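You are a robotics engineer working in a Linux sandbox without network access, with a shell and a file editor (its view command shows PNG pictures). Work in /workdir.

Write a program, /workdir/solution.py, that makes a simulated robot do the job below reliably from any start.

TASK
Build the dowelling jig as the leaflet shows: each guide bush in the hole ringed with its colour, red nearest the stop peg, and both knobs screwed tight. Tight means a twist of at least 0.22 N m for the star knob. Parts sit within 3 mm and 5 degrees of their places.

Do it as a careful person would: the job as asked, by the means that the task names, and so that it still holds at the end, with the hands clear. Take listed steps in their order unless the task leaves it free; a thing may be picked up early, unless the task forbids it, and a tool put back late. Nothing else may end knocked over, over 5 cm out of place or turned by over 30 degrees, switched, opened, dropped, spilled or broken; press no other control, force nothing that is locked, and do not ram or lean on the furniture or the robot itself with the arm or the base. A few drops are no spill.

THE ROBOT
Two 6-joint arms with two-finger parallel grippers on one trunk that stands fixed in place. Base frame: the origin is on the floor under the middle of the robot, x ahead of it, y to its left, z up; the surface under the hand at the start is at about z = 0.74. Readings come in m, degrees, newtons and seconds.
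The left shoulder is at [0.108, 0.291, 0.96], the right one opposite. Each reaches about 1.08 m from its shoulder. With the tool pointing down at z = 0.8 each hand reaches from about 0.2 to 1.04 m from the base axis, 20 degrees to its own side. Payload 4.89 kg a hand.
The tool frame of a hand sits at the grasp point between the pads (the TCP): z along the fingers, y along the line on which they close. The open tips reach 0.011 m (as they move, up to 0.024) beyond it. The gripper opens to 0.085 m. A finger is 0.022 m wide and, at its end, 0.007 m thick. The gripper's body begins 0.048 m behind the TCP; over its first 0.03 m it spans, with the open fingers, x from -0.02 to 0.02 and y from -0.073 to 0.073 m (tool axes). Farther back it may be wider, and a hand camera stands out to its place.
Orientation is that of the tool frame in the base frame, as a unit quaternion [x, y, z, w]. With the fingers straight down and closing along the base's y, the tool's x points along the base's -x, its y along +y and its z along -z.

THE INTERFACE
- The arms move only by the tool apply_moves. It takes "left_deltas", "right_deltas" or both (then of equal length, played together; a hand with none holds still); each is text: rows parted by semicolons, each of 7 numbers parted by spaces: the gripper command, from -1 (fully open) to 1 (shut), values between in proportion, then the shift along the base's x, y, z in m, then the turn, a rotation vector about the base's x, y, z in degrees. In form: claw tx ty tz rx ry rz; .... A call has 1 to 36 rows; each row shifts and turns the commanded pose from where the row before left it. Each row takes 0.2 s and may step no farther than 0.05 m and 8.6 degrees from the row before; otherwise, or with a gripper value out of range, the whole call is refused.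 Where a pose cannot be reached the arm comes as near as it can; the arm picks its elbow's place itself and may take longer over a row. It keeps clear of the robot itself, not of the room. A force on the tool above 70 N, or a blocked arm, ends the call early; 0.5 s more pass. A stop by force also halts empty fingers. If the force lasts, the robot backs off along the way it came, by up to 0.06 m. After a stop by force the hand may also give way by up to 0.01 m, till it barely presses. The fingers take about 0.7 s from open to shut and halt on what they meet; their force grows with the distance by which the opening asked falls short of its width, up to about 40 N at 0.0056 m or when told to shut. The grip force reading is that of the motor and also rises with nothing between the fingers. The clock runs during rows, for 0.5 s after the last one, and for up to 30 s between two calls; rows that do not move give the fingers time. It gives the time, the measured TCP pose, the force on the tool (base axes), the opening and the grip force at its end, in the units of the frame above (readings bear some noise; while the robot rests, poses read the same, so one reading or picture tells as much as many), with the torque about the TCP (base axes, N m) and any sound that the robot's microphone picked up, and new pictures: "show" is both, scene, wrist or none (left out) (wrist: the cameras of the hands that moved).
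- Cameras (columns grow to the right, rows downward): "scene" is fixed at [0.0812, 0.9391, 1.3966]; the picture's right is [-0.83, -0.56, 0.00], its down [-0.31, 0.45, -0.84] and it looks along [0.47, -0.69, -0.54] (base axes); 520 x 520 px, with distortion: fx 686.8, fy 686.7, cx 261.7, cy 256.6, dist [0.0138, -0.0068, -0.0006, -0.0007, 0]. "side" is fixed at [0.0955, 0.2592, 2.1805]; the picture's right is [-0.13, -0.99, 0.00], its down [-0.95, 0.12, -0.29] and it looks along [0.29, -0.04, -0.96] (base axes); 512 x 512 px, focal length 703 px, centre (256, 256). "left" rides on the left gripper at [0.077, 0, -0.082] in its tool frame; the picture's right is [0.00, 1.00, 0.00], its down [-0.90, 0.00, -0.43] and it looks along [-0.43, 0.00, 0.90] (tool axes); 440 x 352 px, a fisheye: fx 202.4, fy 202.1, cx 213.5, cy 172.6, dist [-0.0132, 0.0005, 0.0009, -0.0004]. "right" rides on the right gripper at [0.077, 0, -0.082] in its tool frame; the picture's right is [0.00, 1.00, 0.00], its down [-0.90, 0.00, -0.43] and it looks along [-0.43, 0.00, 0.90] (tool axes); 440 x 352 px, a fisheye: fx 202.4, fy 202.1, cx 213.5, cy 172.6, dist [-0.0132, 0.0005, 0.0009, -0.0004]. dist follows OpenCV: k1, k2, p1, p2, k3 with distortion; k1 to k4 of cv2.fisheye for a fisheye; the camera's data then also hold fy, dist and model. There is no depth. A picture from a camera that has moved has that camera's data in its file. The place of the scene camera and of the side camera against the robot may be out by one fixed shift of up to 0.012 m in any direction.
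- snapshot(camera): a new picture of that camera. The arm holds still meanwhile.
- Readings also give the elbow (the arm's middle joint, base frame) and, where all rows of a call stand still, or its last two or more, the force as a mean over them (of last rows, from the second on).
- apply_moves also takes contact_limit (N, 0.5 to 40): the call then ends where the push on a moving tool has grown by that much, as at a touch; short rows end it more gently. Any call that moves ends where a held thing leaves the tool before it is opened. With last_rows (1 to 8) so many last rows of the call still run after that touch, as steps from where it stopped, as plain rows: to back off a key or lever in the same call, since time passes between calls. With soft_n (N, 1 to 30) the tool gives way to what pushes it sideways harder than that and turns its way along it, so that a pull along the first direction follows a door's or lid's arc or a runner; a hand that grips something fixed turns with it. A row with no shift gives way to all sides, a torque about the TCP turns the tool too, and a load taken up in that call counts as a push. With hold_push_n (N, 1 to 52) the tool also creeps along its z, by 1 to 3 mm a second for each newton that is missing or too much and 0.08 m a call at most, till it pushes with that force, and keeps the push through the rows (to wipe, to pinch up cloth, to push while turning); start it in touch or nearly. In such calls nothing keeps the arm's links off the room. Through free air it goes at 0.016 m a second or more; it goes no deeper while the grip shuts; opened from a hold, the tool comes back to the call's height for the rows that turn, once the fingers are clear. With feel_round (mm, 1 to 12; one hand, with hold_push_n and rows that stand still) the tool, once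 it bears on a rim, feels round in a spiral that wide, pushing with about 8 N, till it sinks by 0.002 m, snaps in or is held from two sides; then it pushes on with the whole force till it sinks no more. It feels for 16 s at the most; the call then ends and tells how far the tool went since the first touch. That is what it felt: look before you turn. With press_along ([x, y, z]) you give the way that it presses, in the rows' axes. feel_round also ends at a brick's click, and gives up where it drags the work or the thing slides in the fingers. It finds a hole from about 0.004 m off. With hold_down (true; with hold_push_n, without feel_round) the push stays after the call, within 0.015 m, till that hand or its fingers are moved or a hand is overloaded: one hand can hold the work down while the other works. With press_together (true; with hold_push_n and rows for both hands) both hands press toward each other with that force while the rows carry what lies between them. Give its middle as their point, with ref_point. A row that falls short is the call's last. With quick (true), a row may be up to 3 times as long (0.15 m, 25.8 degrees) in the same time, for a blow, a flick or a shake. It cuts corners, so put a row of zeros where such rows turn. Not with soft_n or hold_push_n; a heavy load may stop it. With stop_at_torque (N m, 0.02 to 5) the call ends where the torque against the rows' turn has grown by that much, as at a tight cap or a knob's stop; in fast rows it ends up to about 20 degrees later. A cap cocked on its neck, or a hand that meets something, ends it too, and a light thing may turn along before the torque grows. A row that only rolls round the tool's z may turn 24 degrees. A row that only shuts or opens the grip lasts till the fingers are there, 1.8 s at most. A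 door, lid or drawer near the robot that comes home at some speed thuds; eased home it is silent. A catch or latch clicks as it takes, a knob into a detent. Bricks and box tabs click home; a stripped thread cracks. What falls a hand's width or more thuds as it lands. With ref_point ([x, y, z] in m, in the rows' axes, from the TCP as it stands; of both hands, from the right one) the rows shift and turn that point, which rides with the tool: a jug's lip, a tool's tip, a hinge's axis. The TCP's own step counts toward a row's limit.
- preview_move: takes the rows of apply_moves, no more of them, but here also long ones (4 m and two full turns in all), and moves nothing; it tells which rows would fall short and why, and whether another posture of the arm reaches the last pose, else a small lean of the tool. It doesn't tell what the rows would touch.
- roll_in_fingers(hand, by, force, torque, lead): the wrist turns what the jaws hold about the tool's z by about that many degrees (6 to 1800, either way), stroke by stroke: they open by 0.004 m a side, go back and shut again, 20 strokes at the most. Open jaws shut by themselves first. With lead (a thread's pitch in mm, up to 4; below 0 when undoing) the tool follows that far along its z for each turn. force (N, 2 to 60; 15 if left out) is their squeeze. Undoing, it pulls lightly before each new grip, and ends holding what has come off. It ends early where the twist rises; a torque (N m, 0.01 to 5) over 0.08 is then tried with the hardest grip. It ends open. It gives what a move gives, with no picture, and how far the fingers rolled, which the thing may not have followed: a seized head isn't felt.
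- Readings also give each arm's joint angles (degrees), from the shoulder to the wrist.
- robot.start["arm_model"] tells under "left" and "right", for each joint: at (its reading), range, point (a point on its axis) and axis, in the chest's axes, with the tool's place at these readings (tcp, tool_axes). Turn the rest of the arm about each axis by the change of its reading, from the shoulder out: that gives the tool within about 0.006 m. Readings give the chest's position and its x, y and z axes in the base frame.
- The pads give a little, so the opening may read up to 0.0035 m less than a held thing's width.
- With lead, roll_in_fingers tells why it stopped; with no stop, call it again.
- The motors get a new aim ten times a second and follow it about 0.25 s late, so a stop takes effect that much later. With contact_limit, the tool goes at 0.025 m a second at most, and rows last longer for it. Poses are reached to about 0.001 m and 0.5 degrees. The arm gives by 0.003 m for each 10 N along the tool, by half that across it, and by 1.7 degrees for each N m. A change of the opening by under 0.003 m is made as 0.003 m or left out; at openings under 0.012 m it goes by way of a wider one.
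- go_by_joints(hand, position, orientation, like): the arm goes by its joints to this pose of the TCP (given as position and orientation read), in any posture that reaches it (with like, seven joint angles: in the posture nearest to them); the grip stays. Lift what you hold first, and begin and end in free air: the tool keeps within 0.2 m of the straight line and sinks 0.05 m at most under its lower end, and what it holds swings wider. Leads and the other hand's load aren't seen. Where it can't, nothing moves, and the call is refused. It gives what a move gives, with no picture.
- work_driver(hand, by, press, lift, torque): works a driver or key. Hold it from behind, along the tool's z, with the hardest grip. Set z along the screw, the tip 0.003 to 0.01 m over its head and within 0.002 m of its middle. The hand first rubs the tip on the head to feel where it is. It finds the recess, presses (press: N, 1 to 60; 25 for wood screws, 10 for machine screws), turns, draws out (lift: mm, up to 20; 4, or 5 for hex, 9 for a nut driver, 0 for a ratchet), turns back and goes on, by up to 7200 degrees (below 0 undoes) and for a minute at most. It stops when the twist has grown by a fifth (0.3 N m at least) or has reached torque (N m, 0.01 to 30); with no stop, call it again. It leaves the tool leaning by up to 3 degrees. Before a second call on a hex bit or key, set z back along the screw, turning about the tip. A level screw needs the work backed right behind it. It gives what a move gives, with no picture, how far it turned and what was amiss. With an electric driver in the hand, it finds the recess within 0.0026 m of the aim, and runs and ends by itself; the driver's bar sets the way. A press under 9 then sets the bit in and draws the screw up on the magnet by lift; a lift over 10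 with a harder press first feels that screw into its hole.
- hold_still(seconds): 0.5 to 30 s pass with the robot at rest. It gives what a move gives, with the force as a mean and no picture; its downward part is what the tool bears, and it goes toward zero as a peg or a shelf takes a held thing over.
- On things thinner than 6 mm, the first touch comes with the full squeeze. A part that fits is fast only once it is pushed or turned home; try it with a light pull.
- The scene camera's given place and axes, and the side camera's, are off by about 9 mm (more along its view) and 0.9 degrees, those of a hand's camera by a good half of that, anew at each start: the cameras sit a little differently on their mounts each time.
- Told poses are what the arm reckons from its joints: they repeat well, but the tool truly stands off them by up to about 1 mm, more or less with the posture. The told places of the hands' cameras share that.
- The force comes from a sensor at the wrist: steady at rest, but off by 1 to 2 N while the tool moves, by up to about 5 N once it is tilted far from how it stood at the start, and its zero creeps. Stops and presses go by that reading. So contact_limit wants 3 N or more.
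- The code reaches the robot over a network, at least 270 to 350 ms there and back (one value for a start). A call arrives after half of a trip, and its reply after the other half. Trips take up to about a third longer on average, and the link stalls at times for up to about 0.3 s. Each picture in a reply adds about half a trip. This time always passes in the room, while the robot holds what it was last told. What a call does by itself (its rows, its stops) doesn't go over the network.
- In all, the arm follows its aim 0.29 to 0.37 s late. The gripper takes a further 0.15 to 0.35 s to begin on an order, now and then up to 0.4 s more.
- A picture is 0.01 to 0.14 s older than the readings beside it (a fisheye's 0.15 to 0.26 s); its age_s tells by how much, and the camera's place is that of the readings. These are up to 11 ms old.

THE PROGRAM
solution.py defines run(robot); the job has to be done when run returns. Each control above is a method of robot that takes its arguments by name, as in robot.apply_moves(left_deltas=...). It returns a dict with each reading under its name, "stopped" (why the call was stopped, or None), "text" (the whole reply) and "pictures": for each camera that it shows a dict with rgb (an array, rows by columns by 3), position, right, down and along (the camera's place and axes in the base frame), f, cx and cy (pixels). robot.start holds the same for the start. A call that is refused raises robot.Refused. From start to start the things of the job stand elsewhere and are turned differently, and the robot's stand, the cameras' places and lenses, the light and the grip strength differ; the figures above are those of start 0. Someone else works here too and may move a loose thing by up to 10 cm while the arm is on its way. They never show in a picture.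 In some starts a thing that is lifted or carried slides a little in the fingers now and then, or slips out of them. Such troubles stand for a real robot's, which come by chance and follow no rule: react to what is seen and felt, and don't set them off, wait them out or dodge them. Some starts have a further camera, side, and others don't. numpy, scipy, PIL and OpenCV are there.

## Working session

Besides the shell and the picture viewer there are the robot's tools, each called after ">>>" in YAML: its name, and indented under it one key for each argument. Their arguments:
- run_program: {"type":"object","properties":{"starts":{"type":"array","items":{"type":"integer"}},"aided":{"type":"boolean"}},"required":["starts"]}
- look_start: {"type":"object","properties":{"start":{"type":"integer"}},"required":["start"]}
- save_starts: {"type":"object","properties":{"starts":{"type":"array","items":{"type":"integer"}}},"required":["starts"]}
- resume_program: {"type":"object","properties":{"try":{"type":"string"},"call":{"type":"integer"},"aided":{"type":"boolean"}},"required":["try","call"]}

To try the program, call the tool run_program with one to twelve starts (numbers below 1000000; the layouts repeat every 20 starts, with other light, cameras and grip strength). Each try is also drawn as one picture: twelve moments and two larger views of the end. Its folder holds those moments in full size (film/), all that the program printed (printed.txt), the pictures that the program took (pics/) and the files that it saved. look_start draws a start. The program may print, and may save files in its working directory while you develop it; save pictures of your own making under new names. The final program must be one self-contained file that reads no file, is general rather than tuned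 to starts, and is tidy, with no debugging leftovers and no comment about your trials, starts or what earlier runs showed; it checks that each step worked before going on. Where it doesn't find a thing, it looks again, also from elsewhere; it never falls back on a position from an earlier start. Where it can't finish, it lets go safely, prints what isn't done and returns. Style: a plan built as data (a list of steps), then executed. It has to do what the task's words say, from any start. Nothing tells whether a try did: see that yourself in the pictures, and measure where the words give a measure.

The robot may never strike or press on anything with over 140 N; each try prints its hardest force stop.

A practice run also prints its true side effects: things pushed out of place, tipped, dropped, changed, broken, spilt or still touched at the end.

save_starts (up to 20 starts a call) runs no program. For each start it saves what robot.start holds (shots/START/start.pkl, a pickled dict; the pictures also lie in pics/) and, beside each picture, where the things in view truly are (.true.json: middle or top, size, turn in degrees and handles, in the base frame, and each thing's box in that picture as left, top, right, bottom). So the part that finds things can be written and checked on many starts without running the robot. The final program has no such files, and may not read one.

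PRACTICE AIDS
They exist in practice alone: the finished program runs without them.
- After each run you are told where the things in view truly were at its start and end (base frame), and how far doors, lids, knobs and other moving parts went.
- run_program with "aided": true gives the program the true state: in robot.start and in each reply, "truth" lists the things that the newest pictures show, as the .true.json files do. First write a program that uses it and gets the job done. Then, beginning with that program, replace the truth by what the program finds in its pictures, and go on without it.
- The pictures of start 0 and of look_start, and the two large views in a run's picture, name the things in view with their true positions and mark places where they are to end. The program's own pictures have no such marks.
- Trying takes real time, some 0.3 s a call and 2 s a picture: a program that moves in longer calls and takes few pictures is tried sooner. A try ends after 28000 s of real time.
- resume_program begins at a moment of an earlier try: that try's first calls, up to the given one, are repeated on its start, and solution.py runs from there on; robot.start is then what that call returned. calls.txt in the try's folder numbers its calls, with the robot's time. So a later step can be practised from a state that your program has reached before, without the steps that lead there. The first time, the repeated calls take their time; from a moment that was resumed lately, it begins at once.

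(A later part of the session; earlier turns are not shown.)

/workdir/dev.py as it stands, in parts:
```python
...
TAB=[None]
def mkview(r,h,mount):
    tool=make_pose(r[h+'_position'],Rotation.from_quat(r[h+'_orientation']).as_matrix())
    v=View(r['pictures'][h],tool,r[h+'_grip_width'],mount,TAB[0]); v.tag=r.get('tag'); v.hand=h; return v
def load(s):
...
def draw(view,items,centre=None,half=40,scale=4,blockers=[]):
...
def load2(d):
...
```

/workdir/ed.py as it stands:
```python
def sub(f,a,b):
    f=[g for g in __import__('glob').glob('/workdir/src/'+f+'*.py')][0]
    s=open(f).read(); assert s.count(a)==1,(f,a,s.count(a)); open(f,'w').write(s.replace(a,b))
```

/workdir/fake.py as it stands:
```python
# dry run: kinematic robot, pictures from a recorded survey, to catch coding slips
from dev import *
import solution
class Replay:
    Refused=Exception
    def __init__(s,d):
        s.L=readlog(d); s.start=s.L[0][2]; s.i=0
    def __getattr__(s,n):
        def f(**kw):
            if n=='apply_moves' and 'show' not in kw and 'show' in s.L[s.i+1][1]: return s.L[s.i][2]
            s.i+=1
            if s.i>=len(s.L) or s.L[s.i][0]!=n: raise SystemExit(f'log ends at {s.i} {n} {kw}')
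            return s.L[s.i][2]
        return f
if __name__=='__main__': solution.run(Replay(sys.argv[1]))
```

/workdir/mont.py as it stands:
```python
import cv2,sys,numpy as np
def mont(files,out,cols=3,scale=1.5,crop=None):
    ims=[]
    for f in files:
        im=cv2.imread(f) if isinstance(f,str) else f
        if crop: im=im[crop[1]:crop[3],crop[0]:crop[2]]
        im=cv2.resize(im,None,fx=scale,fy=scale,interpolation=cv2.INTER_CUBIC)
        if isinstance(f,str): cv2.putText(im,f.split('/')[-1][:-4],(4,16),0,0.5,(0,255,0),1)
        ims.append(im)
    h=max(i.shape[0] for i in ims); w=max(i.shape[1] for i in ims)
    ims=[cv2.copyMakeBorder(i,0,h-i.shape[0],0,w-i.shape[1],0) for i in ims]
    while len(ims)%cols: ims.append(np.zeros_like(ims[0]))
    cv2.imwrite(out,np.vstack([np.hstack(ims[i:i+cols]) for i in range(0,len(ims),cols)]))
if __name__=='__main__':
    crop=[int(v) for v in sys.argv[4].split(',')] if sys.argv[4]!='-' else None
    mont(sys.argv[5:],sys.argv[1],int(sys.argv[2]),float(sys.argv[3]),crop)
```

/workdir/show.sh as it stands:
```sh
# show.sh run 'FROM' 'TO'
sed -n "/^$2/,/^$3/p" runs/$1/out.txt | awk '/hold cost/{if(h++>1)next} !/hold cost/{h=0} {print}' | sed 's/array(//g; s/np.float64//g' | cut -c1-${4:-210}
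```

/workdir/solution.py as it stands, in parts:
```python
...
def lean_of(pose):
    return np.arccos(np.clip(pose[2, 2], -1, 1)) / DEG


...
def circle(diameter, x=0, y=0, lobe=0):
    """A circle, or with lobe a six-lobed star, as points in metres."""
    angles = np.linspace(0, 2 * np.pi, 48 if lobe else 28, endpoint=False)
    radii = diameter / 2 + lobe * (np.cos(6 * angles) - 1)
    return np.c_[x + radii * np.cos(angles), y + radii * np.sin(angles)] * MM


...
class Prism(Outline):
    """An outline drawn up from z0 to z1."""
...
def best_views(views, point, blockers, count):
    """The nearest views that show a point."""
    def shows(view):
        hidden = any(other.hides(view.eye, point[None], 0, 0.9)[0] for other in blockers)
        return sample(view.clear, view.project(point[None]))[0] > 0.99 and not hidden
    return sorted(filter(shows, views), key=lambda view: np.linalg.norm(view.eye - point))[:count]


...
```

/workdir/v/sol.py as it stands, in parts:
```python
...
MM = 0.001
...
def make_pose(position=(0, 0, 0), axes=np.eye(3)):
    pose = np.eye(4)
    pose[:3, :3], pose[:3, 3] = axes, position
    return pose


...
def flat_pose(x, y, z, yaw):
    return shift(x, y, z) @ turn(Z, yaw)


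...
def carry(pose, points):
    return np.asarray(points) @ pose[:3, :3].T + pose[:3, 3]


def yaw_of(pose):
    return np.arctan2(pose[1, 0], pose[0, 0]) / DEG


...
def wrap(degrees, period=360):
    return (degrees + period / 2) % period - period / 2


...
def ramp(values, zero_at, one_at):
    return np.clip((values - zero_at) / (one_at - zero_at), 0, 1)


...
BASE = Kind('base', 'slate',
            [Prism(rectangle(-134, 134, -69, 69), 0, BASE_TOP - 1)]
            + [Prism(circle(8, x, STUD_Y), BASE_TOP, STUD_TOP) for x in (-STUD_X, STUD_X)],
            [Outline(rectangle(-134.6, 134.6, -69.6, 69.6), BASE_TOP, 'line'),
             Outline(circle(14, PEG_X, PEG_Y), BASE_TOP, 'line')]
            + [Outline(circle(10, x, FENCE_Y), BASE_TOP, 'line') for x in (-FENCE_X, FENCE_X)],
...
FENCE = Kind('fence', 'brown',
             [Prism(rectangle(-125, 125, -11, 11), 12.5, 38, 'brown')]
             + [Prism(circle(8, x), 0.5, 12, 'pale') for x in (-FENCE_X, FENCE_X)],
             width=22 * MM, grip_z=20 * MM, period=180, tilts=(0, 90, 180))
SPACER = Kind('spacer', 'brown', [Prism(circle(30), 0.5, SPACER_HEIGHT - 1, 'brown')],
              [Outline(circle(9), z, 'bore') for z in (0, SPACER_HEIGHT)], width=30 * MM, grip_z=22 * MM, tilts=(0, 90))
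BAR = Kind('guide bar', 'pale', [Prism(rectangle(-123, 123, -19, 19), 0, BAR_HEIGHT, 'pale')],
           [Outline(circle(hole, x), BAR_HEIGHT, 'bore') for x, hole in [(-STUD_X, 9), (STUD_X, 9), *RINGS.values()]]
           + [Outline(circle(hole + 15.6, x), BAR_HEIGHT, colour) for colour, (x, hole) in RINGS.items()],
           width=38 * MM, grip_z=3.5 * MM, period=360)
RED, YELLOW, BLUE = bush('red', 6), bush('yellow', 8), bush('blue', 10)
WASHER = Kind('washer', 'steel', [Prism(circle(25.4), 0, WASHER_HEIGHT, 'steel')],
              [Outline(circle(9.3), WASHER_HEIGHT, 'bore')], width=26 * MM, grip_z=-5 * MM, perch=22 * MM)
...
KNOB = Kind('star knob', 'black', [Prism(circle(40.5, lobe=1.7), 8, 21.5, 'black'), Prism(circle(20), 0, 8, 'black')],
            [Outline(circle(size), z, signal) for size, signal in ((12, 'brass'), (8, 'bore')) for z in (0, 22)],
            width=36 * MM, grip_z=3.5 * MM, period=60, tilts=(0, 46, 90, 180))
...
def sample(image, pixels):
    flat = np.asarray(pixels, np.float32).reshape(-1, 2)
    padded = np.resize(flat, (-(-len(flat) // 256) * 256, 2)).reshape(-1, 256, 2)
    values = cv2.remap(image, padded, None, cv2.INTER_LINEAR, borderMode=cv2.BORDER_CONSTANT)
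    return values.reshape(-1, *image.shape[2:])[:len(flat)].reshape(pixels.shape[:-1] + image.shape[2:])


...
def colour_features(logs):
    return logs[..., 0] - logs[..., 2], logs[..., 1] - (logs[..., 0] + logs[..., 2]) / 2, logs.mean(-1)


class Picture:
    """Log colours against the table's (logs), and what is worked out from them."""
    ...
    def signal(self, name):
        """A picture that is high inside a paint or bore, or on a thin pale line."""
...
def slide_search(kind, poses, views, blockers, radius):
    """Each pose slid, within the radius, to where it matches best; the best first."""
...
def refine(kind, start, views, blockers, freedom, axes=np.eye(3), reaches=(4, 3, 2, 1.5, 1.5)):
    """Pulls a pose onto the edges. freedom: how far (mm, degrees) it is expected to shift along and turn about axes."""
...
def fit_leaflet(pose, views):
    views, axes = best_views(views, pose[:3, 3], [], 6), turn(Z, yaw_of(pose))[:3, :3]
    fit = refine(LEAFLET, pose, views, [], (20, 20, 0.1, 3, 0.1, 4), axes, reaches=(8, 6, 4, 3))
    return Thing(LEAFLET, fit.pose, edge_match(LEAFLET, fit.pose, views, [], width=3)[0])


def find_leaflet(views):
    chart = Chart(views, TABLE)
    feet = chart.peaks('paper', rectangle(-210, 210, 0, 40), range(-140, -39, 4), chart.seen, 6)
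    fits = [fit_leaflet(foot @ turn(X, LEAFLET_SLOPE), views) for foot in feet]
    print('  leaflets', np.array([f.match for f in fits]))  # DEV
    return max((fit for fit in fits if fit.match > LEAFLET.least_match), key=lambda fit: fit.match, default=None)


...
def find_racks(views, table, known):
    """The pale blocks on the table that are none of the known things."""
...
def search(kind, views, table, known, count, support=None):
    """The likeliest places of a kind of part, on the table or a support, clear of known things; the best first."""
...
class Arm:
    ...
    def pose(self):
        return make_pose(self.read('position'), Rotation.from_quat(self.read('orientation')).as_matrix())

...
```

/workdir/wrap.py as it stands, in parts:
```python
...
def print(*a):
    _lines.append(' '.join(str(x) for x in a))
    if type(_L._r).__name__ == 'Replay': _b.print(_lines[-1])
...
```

View /workdir/v/m.png

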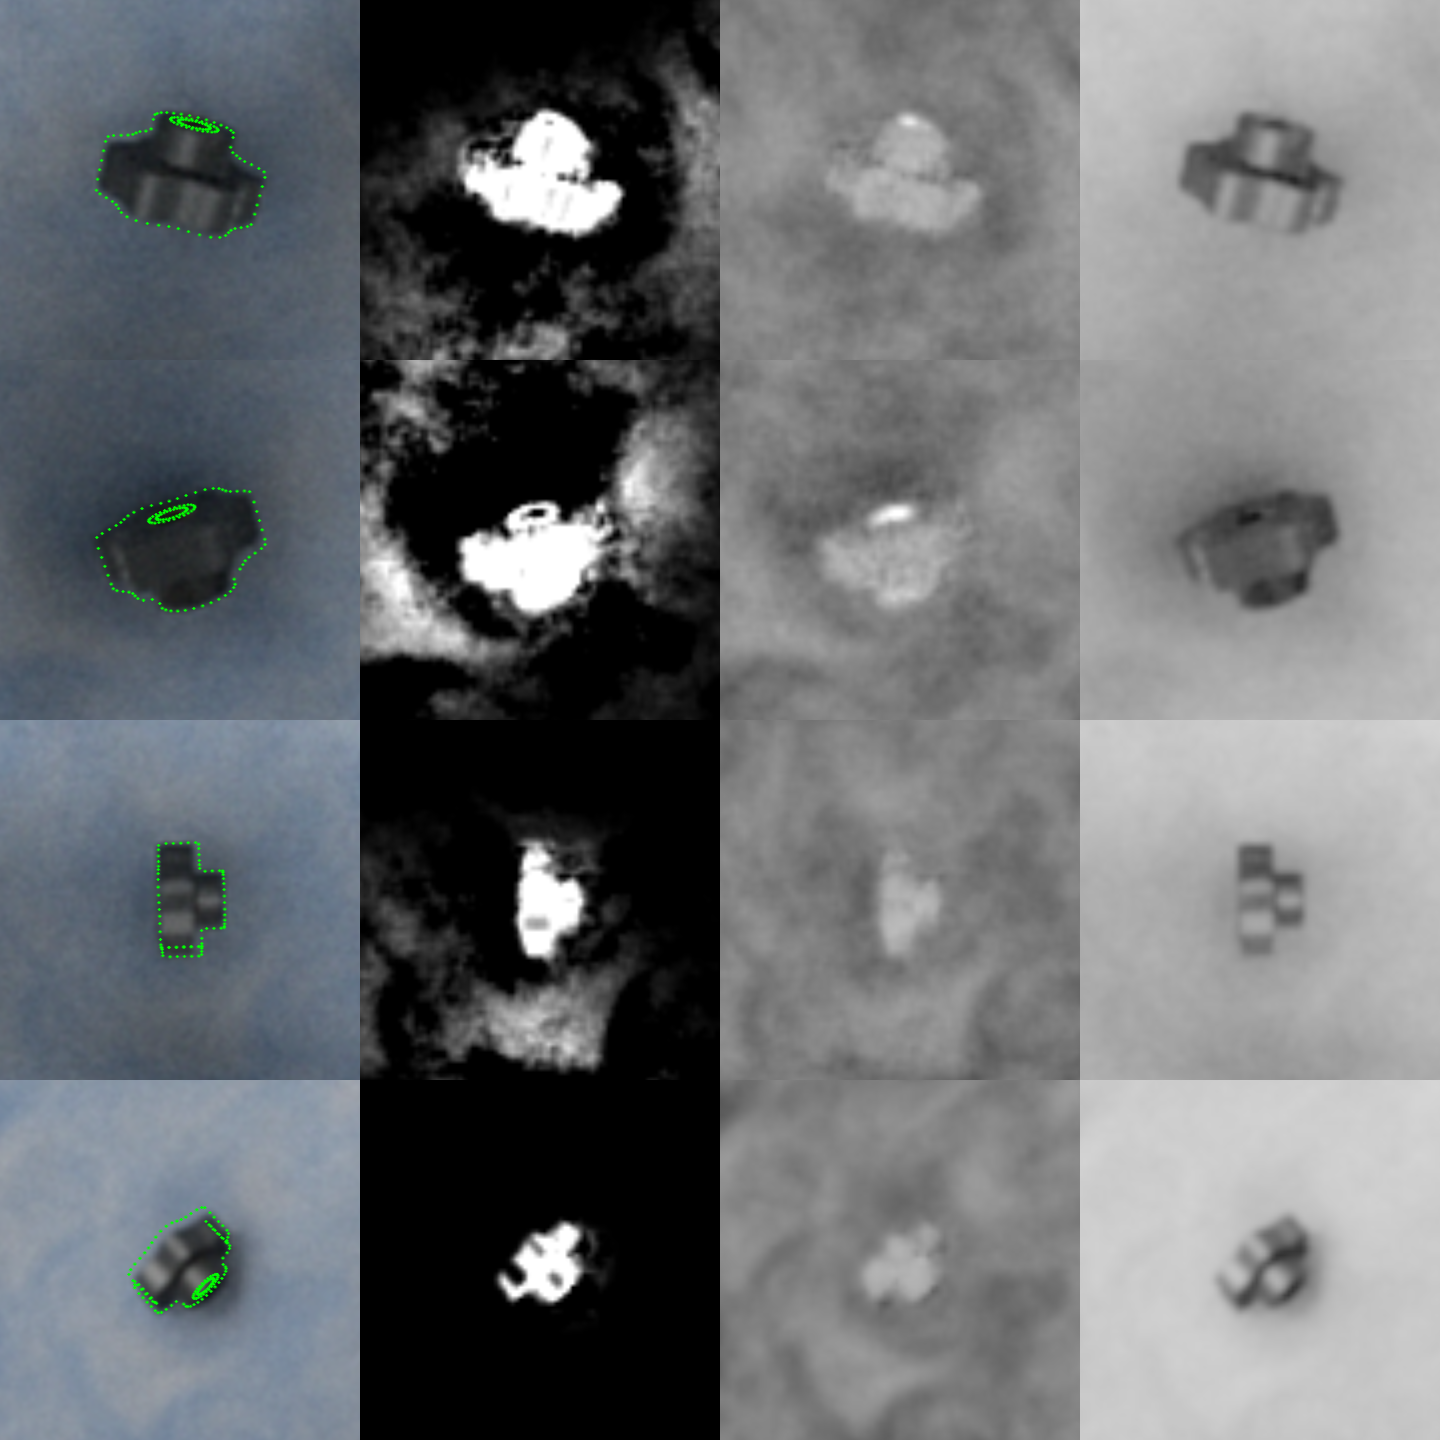

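```bash
cd /workdir; cat t4.py; cat t36.py; ls runs | tail -60 | tr '\n' ' '; ls v/*.pkl | wc -l; df -h . | tail -1
```

```text
from dev import *
sol.print=lambda *a:0
INV={v:k for k,v in KIND.items()}
for s in sys.argv[1:]:
    V,T,_,_=load2(s)
    t0=time.time()
    lf=fit_leaflet(find_leaflet(V[:2]).pose,V); tab=np.minimum(TAB[0],(lf.pose[0,3]+0.12,9)).astype(np.float32); sol.print=lambda *a:0
    t=[t for t in T if 'leaflet' in t['name']][0]
    c=carry(flat_pose(*lf.pose[:3,3],yaw_of(lf.pose)),[0,0.096,0])
    out=f"{s} leaf {lf.match:.2f} d{(c[:2]-t['centre'][:2])/MM} sl{lean_of(lf.pose):.0f}"
    known=[lf]
    for k,n in((BASE,1),(BAR,1),(FENCE,1),(RED,1),(YELLOW,1),(BLUE,1),(WASHER,2),(SPACER,2),(KNOB,2),(PEG,1)):
        F=search(k,V,tab,known,n); known+=F[:n]
        if k is BLUE:
            R=find_racks(V,tab,known); known+=R; out+=' racks'+str([tuple(int(x) for x in np.ptp(r.kind.solids[0].corners,axis=0)/MM) for r in R])
        out+=' '+k.name[:4]
        for f in F[:n]:
            c=carry(f.pose,[0,0,max(s.z for s in k.solids)/2])
            t=min([t for t in T if t['name']==INV[k]],key=lambda t:np.linalg.norm(c-t['centre']))
            e=np.linalg.norm(c-t['centre'])/MM; dl=abs(lean_of(f.pose)-t['tilt']); dy=abs(wrap(yaw_of(f.pose)-t['yaw'],k.period)) if k.period else 0
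            out+=f" {f.match:.2f}"+(f"!!(e{e:.0f} l{lean_of(f.pose):.0f}/{t['tilt']} y{dy:.0f} {c})" if e>3 or dl>6 or dy>4 else '')
        out+=f"/{F[n].match:.2f}" if len(F)>n else '/-'
        if k is not FENCE and len(F)>n and F[n].match>0.42: out+=str(F[n].middle[:2])
    print(out,f'{time.time()-t0:.0f}s',flush=True)
from fake import *
import re,io,contextlib
S=solution
for d in sys.argv[2:]:
    f=io.StringIO()
    with contextlib.redirect_stdout(f):
        try: S.run(Replay(d))
        except SystemExit as e: print('EXIT',str(e)[:60])
    open(f'v/rep_{sys.argv[1]}_{d}.txt','w').write(f.getvalue())
013_start107 013_start110 013_start113 014_start108 014_start112 014_start114 014_start115 014_start116 014_start117 014_start118 014_start119 014_start126 015_start127 015_start128 016_start129 016_start134 016_start135 016_start138 017_start122 017_start138 018_start138 019_start138 020_start123 020_start131 021_start123 021_start131 022_start14 023_start14 024_start140 024_start142 025_start14 026_start142 026_start145 027_start108 028_start200 028_start201 028_start202 028_start203 028_start204 028_start205 028_start206 028_start207 028_start208 028_start209 029_start105 029_start14 030_start108 030_start14 031_start205 031_start206 031_start208 031_start210 031_start211 031_start212 031_start213 031_start214 031_start215 031_start216 031_start217 031_start218 140
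/dev/vda        252G  7.7G   74G  10% /
```

```bash
cd /workdir; cat > t41.py <<'E'
from dev import *
sol.print=lambda *a:0
old=sol.Picture.border_match
def variant(lo,hi,w):
    def bm(self,name,inner,middle,outer):
        r=old(self,name,inner,middle,outer)
        if name!='black' or not w: return r
        warm,green,light=colour_features(sample(self.logs,inner))
        step=sample(self.logs,outer).mean(-1)-light
        dark=ramp(light,-0.3,-0.6)*ramp(warm,-0.2,-0.08)*ramp(warm,0.45,0.3)
        return np.maximum(r,w*dark*ramp(step,lo,hi))
    return bm
VAR=[(0,1,0),(0.08,0.3,0.8),(0.12,0.4,1.0)]
if __name__=='__main__':
  for s in sys.argv[1:]:
    V,T,_,_=load2(s)
    f=f'v/known_{s}.pkl'
    sol.Picture.border_match=old
    if os.path.exists(f): known,tab=pickle.load(open(f,'rb'))
    else:
        lf=fit_leaflet(find_leaflet(V[:2]).pose,V); tab=np.minimum(TAB[0],(lf.pose[0,3]+0.12,9)).astype(np.float32)
        known=[lf]
        for k,n in((BASE,1),(BAR,1),(FENCE,1),(RED,1),(YELLOW,1),(BLUE,1),(WASHER,2),(SPACER,2)):
            known+=search(k,V,tab,known,n)[:n]
            if k is BLUE: known+=find_racks(V,tab,known)
        pickle.dump((known,tab),open(f,'wb'))
    out=s
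    for var in VAR:
        sol.Picture.border_match=variant(*var)
        F=search(KNOB,V,tab,known,2); out+=' |'
        for f in F[:2]:
            c=carry(f.pose,[0,0,0.011])
            t=min([t for t in T if t['name']=='star knob'],key=lambda t:np.linalg.norm(c-t['centre']))
            out+=f" {f.match:.2f}(e{np.linalg.norm(c-t['centre'])/MM:.1f} y{wrap(yaw_of(f.pose)-t['yaw'],60):.0f})"
        out+=f" /{F[2].match:.2f}" if len(F)>2 else ' /-'
    print(out,flush=True)
E
export OMP_NUM_THREADS=1 OPENBLAS_NUM_THREADS=1
(python3 t41.py 031_start205 031_start206 031_start208 031_start210 031_start211 031_start212 > v/a.txt 2>&1 &) ; sleep 2; timeout 570 python3 t41.py 031_start213 031_start214 031_start215 031_start216 031_start217 031_start218 > v/b.txt 2>&1; cat v/a.txt v/b.txt
```

```text
031_start205 | 0.67(e1.1 y0) 0.66(e0.4 y1) /0.20 | 0.79(e1.1 y-1) 0.78(e0.4 y1) /0.20 | 0.83(e1.1 y-1) 0.81(e0.4 y1) /0.20
031_start206 | 0.62(e1.2 y5) 0.59(e1.0 y-0) /0.14 | 0.71(e1.3 y6) 0.69(e0.9 y-0) /0.25 | 0.74(e1.4 y1) 0.72(e0.9 y-0) /0.16
031_start208 | 0.70(e0.9 y0) 0.61(e0.9 y3) /0.13 | 0.80(e1.0 y0) 0.68(e0.9 y-1) /0.13 | 0.83(e1.0 y0) 0.71(e0.9 y3) /0.14
031_start210 | 0.74(e0.6 y0) 0.67(e1.1 y-0) /0.15 | 0.84(e0.6 y0) 0.77(e1.1 y-0) /0.17 | 0.86(e0.6 y-0) 0.79(e1.1 y-1) /0.18
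031_start211 | 0.60(e1.3 y-3) 0.52(e0.8 y-5) /0.17 | 0.74(e1.3 y-0) 0.64(e1.0 y-4) /0.17 | 0.80(e1.3 y-0) 0.69(e1.0 y-3) /0.17
031_start212 | 0.70(e0.9 y1) 0.67(e0.8 y-1) /0.14 | 0.80(e0.8 y2) 0.77(e0.8 y-1) /0.19 | 0.85(e0.8 y2) 0.80(e0.8 y-1) /0.21
031_start213 | 0.70(e0.7 y0) 0.68(e1.1 y1) /0.14 | 0.82(e0.7 y0) 0.77(e1.1 y1) /0.15 | 0.85(e0.7 y0) 0.80(e1.1 y1) /0.16
031_start214 | 0.68(e1.2 y2) 0.60(e1.3 y-1) /0.19 | 0.74(e1.2 y1) 0.70(e1.3 y0) /0.19 | 0.76(e1.2 y1) 0.72(e1.3 y0) /0.19
031_start215 | 0.66(e1.1 y-0) 0.66(e0.1 y-1) /0.15 | 0.75(e1.0 y-0) 0.73(e0.2 y-1) /0.15 | 0.77(e0.9 y-0) 0.76(e0.2 y-1) /0.15
031_start216 | 0.67(e1.1 y3) 0.64(e0.8 y-0) /0.11 | 0.79(e1.0 y2) 0.78(e0.8 y1) /0.13 | 0.82(e0.8 y1) 0.82(e1.0 y2) /0.15
031_start217 | 0.64(e0.5 y1) 0.61(e0.2 y2) /0.15 | 0.74(e0.5 y0) 0.69(e0.3 y1) /0.14 | 0.76(e0.4 y0) 0.70(e0.3 y2) /0.16
031_start218 | 0.65(e0.0 y-0) 0.65(e0.7 y-0) /0.21 | 0.81(e0.0 y-1) 0.77(e0.7 y2) /0.21 | 0.85(e0.0 y-0) 0.81(e0.7 y0) /0.24
```

```bash
cd /workdir; cat > t42.py <<'E'
from dev import *
import solution as S
old=S.Picture.border_match
def variant(lo,hi,w):
    def bm(self,name,inner,middle,outer):
        r=old(self,name,inner,middle,outer)
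        if name!='black' or not w: return r
        warm,green,light=colour_features(sample(self.logs,inner))
        step=sample(self.logs,outer).mean(-1)-light
        dark=ramp(light,-0.3,-0.6)*ramp(warm,-0.2,-0.08)*ramp(warm,0.45,0.3)
        return np.maximum(r,w*dark*ramp(step,lo,hi))
    return bm
for fn in sys.argv[1:]:
  f,views,known,table=pickle.load(open(fn,'rb'))
  for k in known:
    if k.kind.name=='base': base=k
    if k.kind.name=='leaflet': k.kind=S.LEAFLET
  decks=[None,base]+[k for k in known if k.kind.name in('rack','guide bar')]
  for var in [(0,1,0),(0.12,0.4,1.0),(0.08,0.3,1.0)]:
    S.Picture.border_match=variant(*var)
    F=sorted([x for d in decks for x in S.search(S.KNOB,views,table,known,2,d)],key=lambda f:-f.match)
    print(var,[(round(float(f.match),2),f.middle/MM,round(lean_of(f.pose))) for f in F[:4]],flush=True)
E
export OMP_NUM_THREADS=1 OPENBLAS_NUM_THREADS=1
(python3 t42.py v/k211a.pkl > v/a.txt 2>&1 &) ; python3 t42.py v/k211.pkl; sleep 5; cat v/a.txt
```

```text
(0, 1, 0) [(0.27, array([ 766.17, -141.37,  758.25]), 90), (0.18, array([705.31,  -5.19, 781.84]), 46), (0.14, array([725.59, 258.2 , 757.82]), 46), (0.12, array([637.53, 237.36, 781.84]), 46)]
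(0.12, 0.4, 1.0) [(0.49, array([ 766.56, -141.36,  758.25]), 90), (0.19, array([705.28,  -5.18, 781.84]), 46), (0.14, array([637.61, 237.25, 781.84]), 46), (0.13, array([922.4 , 303.61, 757.82]), 46)]
(0.08, 0.3, 1.0) [(0.53, array([ 766.33, -141.41,  758.25]), 90), (0.2, array([705.3 ,  -5.2 , 781.84]), 46), (0.15, array([637.59, 237.27, 781.84]), 46), (0.15, array([922.1 , 303.7 , 757.82]), 46)]
(0, 1, 0) [(0.67, array([829.45,  32.97, 754.75]), 0), (0.14, array([871.51, 127.41, 757.82]), 46), (0.14, array([864.33,  71.49, 757.82]), 46), (0.13, array([670.42, 234.41, 781.85]), 46)]
(0.12, 0.4, 1.0) [(0.7, array([829.47,  32.98, 754.75]), 0), (0.18, array([865.16, 114.23, 757.82]), 46), (0.15, array([865.01,  82.16, 757.82]), 46), (0.14, array([669.76, 234.35, 781.85]), 46)]
```

```bash
cd /workdir; python3 - <<'E'
from ed import sub
sub('20',"""    'brass': lambda""","""    'dark': lambda warm, green, light: ramp(light, -0.3, -0.6) * ramp(warm, -0.2, -0.08) * ramp(warm, 0.45, 0.3),
    'brass': lambda""")
sub('20',"""        if name not in ('steel', 'pale', 'wood'):
            return np.clip(inside - sample(image, outer), 0, 1)
        warm, green, light = colour_features(sample(self.logs, inner) - sample(self.logs, outer))
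        contrast = np.abs(warm + 2 * green) + 0.4 * np.abs(light)
        if name == 'steel':
            return ramp(inside, 0.1, 0.4) * ramp(contrast, 0.05, 0.2)
        return np.maximum(inside - sample(image, outer), 0.8 * inside * ramp(contrast, 0.05, 0.2))
""","""        paint_ends = np.clip(inside - sample(image, outer), 0, 1)
        if name not in ('steel', 'pale', 'wood', 'black'):
            return paint_ends
        warm, green, light = colour_features(sample(self.logs, inner) - sample(self.logs, outer))
        if name == 'black':
            return np.maximum(paint_ends, sample(self.signal('dark'), inner) * ramp(light, -0.08, -0.3))
        contrast = ramp(np.abs(warm + 2 * green) + 0.4 * np.abs(light), 0.05, 0.2)
        if name == 'steel':
            return ramp(inside, 0.1, 0.4) * contrast
        return np.maximum(paint_ends, 0.8 * inside * contrast)
""")
E
bash show.sh 031_start205 'FIRST KNOB' 'XXX' | head -50; grep -h "grip 0.0" runs/031_*/out.txt | awk '{print $2}' | sort | uniq -c | awk '$2>0.033 && $2<0.045' | tr '\n' ';'; cat t37.py
```

```text
FIRST KNOB 163 536.5
  hold cost 0.23 right 108 [ 0.    0.   26.45] 46
  seen 0.55 [-0.3  -0.01] 0
  seen 0.55 [ 0.16 -0.05] 0
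  at [ 0.12 -0.19 -0.55] None
  grip 0.0351 34.1
  load 0.72 [ 0.03  0.37 -0.22] [ 0.01 -0.03 -0.34] 0.0351
  jig 0.63 [-0.22 -0.01] 0.04 [0.6]
  load 0.71 [ 0.   -0.05 -0.5 ] [-0.01 -0.04  0.18] 0.0351
  jig 0.61 [-0.04  0.27] -0.02 [0.58]
  lowered [0.08 0.66 7.92] [ 0.06 -0.29 -0.04] [0.2, 0.6, 0.0] 0.01 0.0351 ['stopped in rowthe tool changed by as much as was a']
  lowered [0.09 0.71 7.92] [ 0.17 -0.31 -0.04] [-0.8, 0.7, 0.6] 0.02 0.0351 ['stopped in rowthe tool changed by as much as was a']
  rolled [705.4  43.8 850. ] ['strokes: 7'] : 1110.
  rolled [706.8  44.2 848.4] ['strokes: 6'] : 900.0
  rolled [707.   44.2 848.8] ['stopped: the twist at the wrist rose to the torque asked for'] : 130.0
  jig 0.68 [0.46 2.31] -1.8 [0.62]
  placed 0.64 [-0.5  -0.16 -0.21] 0.5
SECOND KNOB 179 737.5
  hold cost 0.17 right 45 [ 0.    0.   26.45] 46
  seen 0.67 [-0.08  0.2 ] 0
  seen 0.59 [-0.06  0.  ] 0
  at [-0.1   0.22 -0.45] None
  grip 0.0407 33.7
Trouble: the star knob could not be gripped.
star knob [(0.65, [ 578.74, -254.95,  754.75]), 0)]
  again [(0.64, [ 578.71, -254.76,  754.75]), 0), (0.18, [716.42,  90.97, 757.82]), 46), (0.17, [744.97,  95.67, 757.82]), 46)]
  hold cost 0.18 right -74 [ 0.    0.   26.45] 46
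  seen 0.62 [ 0.36 -0.28] 0
  seen 0.60 [-0.13  0.17] 0
  at [ 0.21  0.79 -0.35] None
  grip 0.0351 33.7
  load 0.65 [0.03 0.21 2.72] [ 0.01 -0.03  0.05] 0.0351
  jig 0.62 [-0.57 -0.25] 0.47 [0.6]
  load 0.72 [0.06 0.11 0.11] [ 0.   -0.06 -0.05] 0.0351
  jig 0.54 [0.14 0.11] -0.16 [0.52]
  lowered [-0.82 -0.11  9.41] [ 0.35 -0.22 -0.  ] [-0.7, -0.6, -1.4] -0.01 0.0351 ['stopped in rowthe tool changed by as much as was a']
  lowered [0.29 0.17 5.32] [ 0.09 -0.18 -0.  ] [0.6, 0.7, -0.4] 0.0 0.0351 ['stopped in rowthe tool changed by as much as was a']
  lowered [0.24 0.15 5.32] [ 0.06 -0.08 -0.09] [-0.1, 0.3, 0.7] 0.01 0.0351 ['stopped in rowthe tool changed by as much as was a']
  rolled [ 676.3 -165.9  850.9] ['strokes: 7'] : 1120.
  rolled [ 676.5 -165.7  848.9] ['strokes: 6'] : 900.0
  rolled [ 676.8 -165.8  848.9] ['stopped: the twist at the wrist rose to the torque asked for'] : 130.0
  jig 0.69 [ 3.91 -2.87] -1.72 [0.65]
  placed 0.73 [-0.71 -0.38 -0.02] 0.8
The jig is built.
      4 0.0351;     10 0.0352;      3 0.0353;      1 0.0354;      2 0.0355;      3 0.0357;      1 0.0371;      1 0.0378;      4 0.0379;      3 0.038;      4 0.0381;      1 0.0407;      1 0.0408;import re,sys,numpy as np
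for d in sys.argv[1:]:
    a,b=open(f'runs/{d}/out.txt').read(),open(f'v/rep_new_{d}.txt').read()
    print(d,b.strip().split('\n')[-1][:80])
    for key in ('seen','load','jig','placed'):
        x,y=([float(m) for m in re.findall(rf'^  {key} ([\d.]+)',t,re.M)] for t in (a,b))
        n=min(len(x),len(y)); dd=np.array(y[:n])-x[:n]
        print('  ',key,len(x),len(y),'mean',round(np.mean(x[:n]),3),round(np.mean(y[:n]),3),'min',min(x[:n]),min(y[:n]),'diff',np.round(np.percentile(dd,(0,10,90,100)),2))
```

```bash
cd /workdir; cat > t43.py <<'E'
from dev import *
rows=[]
for d,a,b,P in (('031_start205',179,190,(0.5787,-0.255,0.755)),('031_start211',178,189,(0.834,0.013,0.755))):
    V,T,M,L=load2(d); ims=[]; P=np.array(P)
    for i in range(a,b):
        n,k,r=L[i]
        for h in r['pictures']:
            v=mkview(r,h,M[h])
            if np.linalg.norm(v.eye-P)<0.25 and len(ims)<3:
                fits=slide_search(KNOB,[flat_pose(*P[:2],0.74,y) for y in range(0,60,6)],[v],[],10*MM)
                print(d,i,h,'tool yaw',round(yaw_of(v.tool)),[(round(yaw_of(f.pose)),round(f.match,2)) for f in fits])
                f=refine(KNOB,fits[0].pose,[v],[],(3,3,.1,.05,.05,3)); print(yaw_of(f.pose),f.match)
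                im=draw(v,[(KNOB,f.pose)],P,60,4); cv2.putText(im,str(i),(5,20),0,0.6,(0,255,255),2); ims.append(im)
    while len(ims)<3: ims.append(ims[0]*0)
    rows.append(np.hstack(ims))
    for i in range(a,b): print(i,L[i][0],[ (h,round(yaw_of(make_pose((0,0,0),Rotation.from_quat(L[i][2][h+'_orientation']).as_matrix()))),L[i][2][h+'_grip_width']) for h in('left','right')])
cv2.imwrite('v/m.png',np.vstack(rows))
E
python3 t43.py
```

```text
031_start205 180 right tool yaw -131 [(48, 0.96), (54, 0.95), (42, 0.93), (0, 0.89), (36, 0.85), (6, 0.82), (12, 0.77), (18, 0.77), (30, 0.77), (24, 0.75)]
48.35320090586501 0.9396452850359259
031_start205 181 right tool yaw -131 [(54, 0.85), (48, 0.83), (0, 0.81), (42, 0.81), (6, 0.77), (36, 0.77), (12, 0.76), (18, 0.76), (24, 0.73), (30, 0.72)]
50.99008973439243 0.7618193258267468Traceback (most recent call last):
  File "/workdir/t43.py", line 16, in <module>
    for i in range(a,b): print(i,L[i][0],[ (h,round(yaw_of(make_pose((0,0,0),Rotation.from_quat(L[i][2][h+'_orientation']).as_matrix()))),L[i][2][h+'_grip_width']) for h in('left','right')])
                                                                                                ~~~~~~~^^^^^^^^^^^^^^^^^^
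KeyError: 'left_orientation'
```

View /workdir/v/m.png

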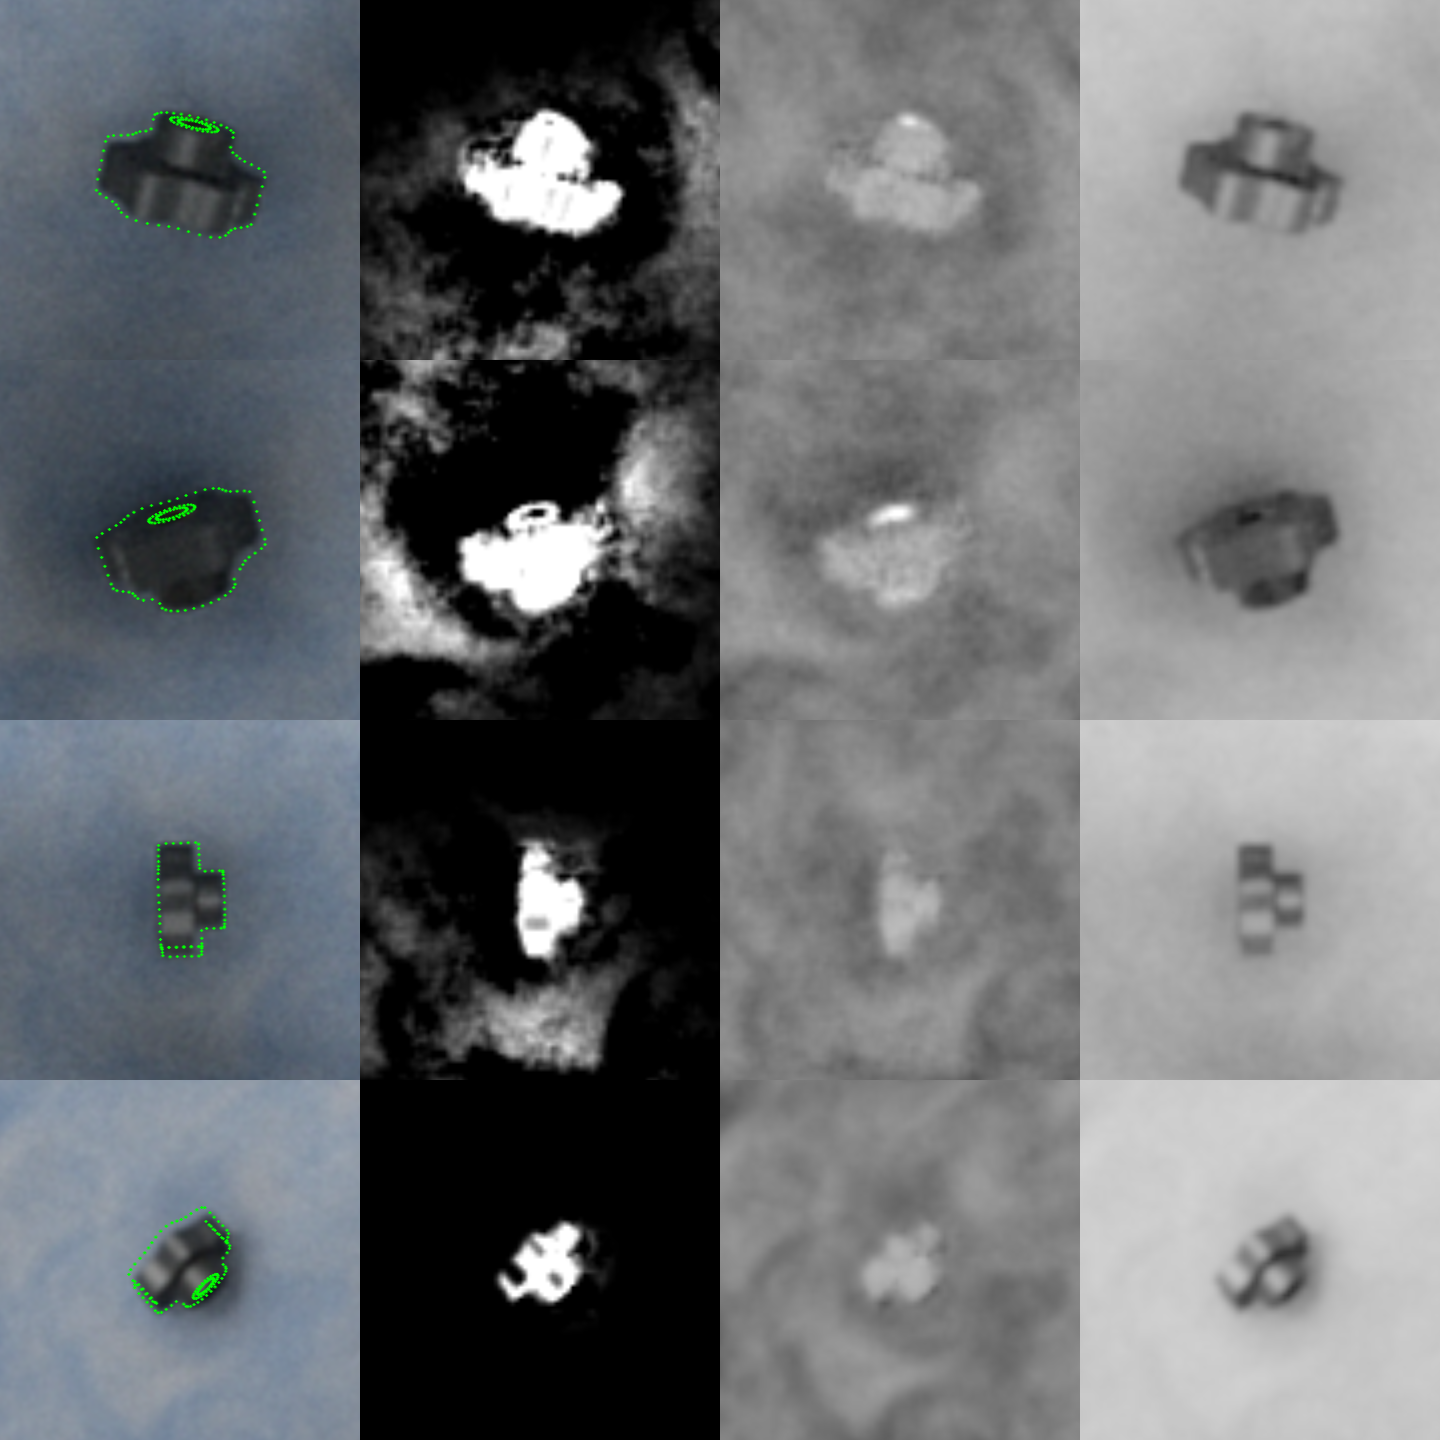

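```bash
cd /workdir; sed -i 's/^    for i in range(a,b): print(i,L\[i\]\[0\].*/    for i in range(a,b):\n        r=L[i][2]\n        if "left_orientation" in r: print(i,L[i][0],r["t"],[ (h,round(yaw_of(make_pose((0,0,0),Rotation.from_quat(r[h+"_orientation"]).as_matrix()))),r[h+"_position"],r[h+"_grip_width"],r[h+"_force"]) for h in("left" if "211" in d else "right",)])/' t43.py; python3 t43.py
```

```text
031_start205 180 right tool yaw -131 [(48, 0.96), (54, 0.95), (42, 0.93), (0, 0.89), (36, 0.85), (6, 0.82), (12, 0.77), (18, 0.77), (30, 0.77), (24, 0.75)]
48.35320090586501 0.9396452850359259
031_start205 181 right tool yaw -131 [(54, 0.85), (48, 0.83), (0, 0.81), (42, 0.81), (6, 0.77), (36, 0.77), (12, 0.76), (18, 0.76), (24, 0.73), (30, 0.72)]
50.99008973439243 0.7618193258267468
180 apply_moves 743.3 [('right', -131, [0.5788, -0.2547, 0.8398], 0.0463, [0.5, 0.4, 0.1])]
181 apply_moves 745.5 [('right', -131, [0.5787, -0.2544, 0.7894], 0.0463, [0.3, 0.4, -0.4])]
182 apply_moves 748.1 [('right', -161, [0.5785, -0.2546, 0.7669], 0.0463, [0.3, 0.6, -0.2])]
183 apply_moves 750.4 [('right', -161, [0.5785, -0.2546, 0.767], 0.0407, [0.3, 0.7, 0.2])]
184 apply_moves 752.7 [('right', -161, [0.5787, -0.2547, 0.7659], 0.0504, [0.5, 0.6, -0.3])]
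185 apply_moves 756.1 [('right', -130, [0.5922, -0.2398, 0.9605], 0.0504, [0.2, 0.3, -0.6])]
186 apply_moves 760.4 [('right', 130, [0.59, -0.2697, 0.9607], 0.0504, [0.4, 0.7, -0.3])]
187 apply_moves 763.9 [('right', -180, [0.4198, -0.16, 0.95], 0.0504, [0.4, 0.3, -0.2])]
188 apply_moves 767.2 [('right', -180, [0.42, -0.4202, 0.9504], 0.0504, [0.1, 0.4, -0.1])]
189 apply_moves 771.6 [('right', 80, [0.5504, -0.3193, 0.9498], 0.0504, [-0.1, 0.1, -0.2])]
031_start211 180 left tool yaw -156 [(30, 0.85), (24, 0.84), (36, 0.82), (18, 0.79), (42, 0.75), (12, 0.72), (54, 0.69), (0, 0.69), (48, 0.67), (6, 0.67)]
30.290615301689975 0.7978906686714069
031_start211 181 left tool yaw -150 [(24, 0.77), (30, 0.74), (36, 0.73), (18, 0.71), (0, 0.7), (12, 0.68), (6, 0.68), (42, 0.68), (54, 0.68), (48, 0.66)]
24.807850585711055 0.6788972983807966
178 apply_moves 664.1 [('left', 180, [0.3995, 0.4793, 1.0], 0.0364, [-0.8, 0.3, -0.3])]
180 apply_moves 670.1 [('left', -156, [0.8347, 0.0127, 0.8395], 0.0464, [-0.8, 0.2, 0.6])]
181 apply_moves 672.6 [('left', -150, [0.8336, 0.0127, 0.7905], 0.0464, [-1.6, -0.4, 0.4])]
182 apply_moves 675.5 [('left', -180, [0.8337, 0.0127, 0.766], 0.0464, [-1.0, 0.2, 0.5])]
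183 apply_moves 677.9 [('left', -180, [0.8337, 0.0127, 0.7663], 0.0408, [-1.3, 0.3, 0.6])]
184 apply_moves 680.3 [('left', -180, [0.8337, 0.0127, 0.7663], 0.0516, [-1.2, 0.4, 0.4])]
185 apply_moves 682.0 [('left', -180, [0.833, 0.013, 0.8413], 0.0516, [-1.3, 0.5, -0.9])]
186 apply_moves 684.8 [('left', -180, [0.833, 0.0131, 0.8411], 0.0, [-1.1, 0.3, -1.1])]
187 apply_moves 689.5 [('left', 103, [0.8339, 0.0157, 0.7956], 0.0, [-1.2, 0.2, 0.0])]
188 apply_moves 692.1 [('left', 103, [0.8331, 0.0161, 0.7864], 0.0, [-1.7, -0.1, 0.4])]
```

View /workdir/v/m.png

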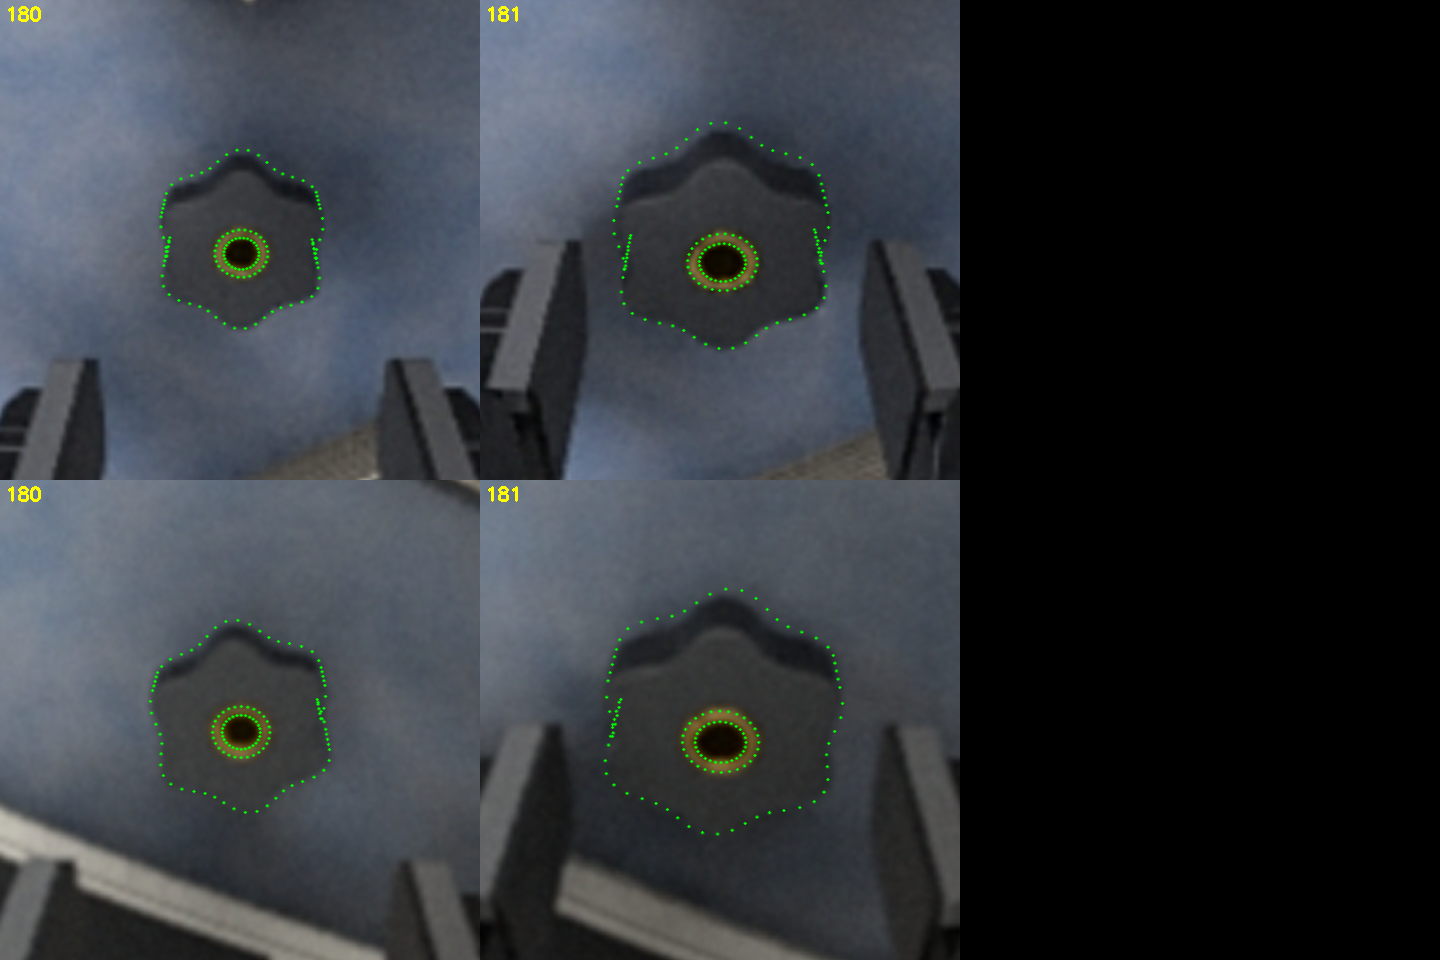

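```bash
cd /workdir; cat > t44.py <<'E'
from dev import *
import solution as S
f,views,known,table=pickle.load(open('v/k211.pkl','rb'))
vs=S.best_views(views,f.middle,known,4)
for v in vs: v.__class__=View; v.base=None
C=[]
for d,P,y in (('031_start205',(0.5787,-0.255,0.755),48),('031_start211',(0.834,0.013,0.755),30)):
    V,T,M,L=load2(d)
    for i in (180,181):
        for h in L[i][2]['pictures']: C.append((mkview(L[i][2],h,M[h]),P,y))
for zb,zt,lobe,D in ((8,21.5,1.7,40.5),(9,21.5,1.7,40.5),(10,21.5,1.7,40.5),(10,22,1.7,40.5),(10,22,2,40.5),(10,22,2,41),(10,22,1.7,40),(11,22,1.7,40.5)):
    K=replace(KNOB,solids=[Prism(circle(D,lobe=lobe),zb,zt,'black'),Prism(circle(20),0,zb,'black')])
    out=[refine(K,f.pose,vs,[],(4,4,3,5,5,6)).match]
    for v,P,y in C:
        a=[refine(K,slide_search(K,[flat_pose(*P[:2],0.74,y+o)],[v],[],4*MM)[0].pose,[v],[],(3,3,.1,.05,.05,3)).match for o in (0,30)]
        out+=[a[0],a[0]-a[1]]
    print(zb,zt,lobe,D,np.array(out))
E
python3 t44.py
```

```text
8 21.5 1.7 40.5 [0.57 0.94 0.23 0.75 0.07 0.8  0.18 0.65 0.04]
9 21.5 1.7 40.5 [0.61 0.95 0.24 0.81 0.13 0.8  0.2  0.68 0.08]
10 21.5 1.7 40.5 [0.61 0.95 0.25 0.83 0.17 0.8  0.21 0.69 0.09]
10 22 1.7 40.5 [0.61 0.95 0.25 0.83 0.16 0.8  0.21 0.7  0.1 ]
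10 22 2 40.5 [0.6  0.91 0.3  0.82 0.22 0.76 0.2  0.66 0.12]
10 22 2 41 [0.59 0.93 0.27 0.84 0.23 0.77 0.21 0.68 0.14]
10 22 1.7 40 [0.61 0.94 0.24 0.83 0.17 0.78 0.19 0.67 0.07]
11 22 1.7 40.5 [0.61 0.95 0.25 0.85 0.18 0.8  0.21 0.71 0.11]
```

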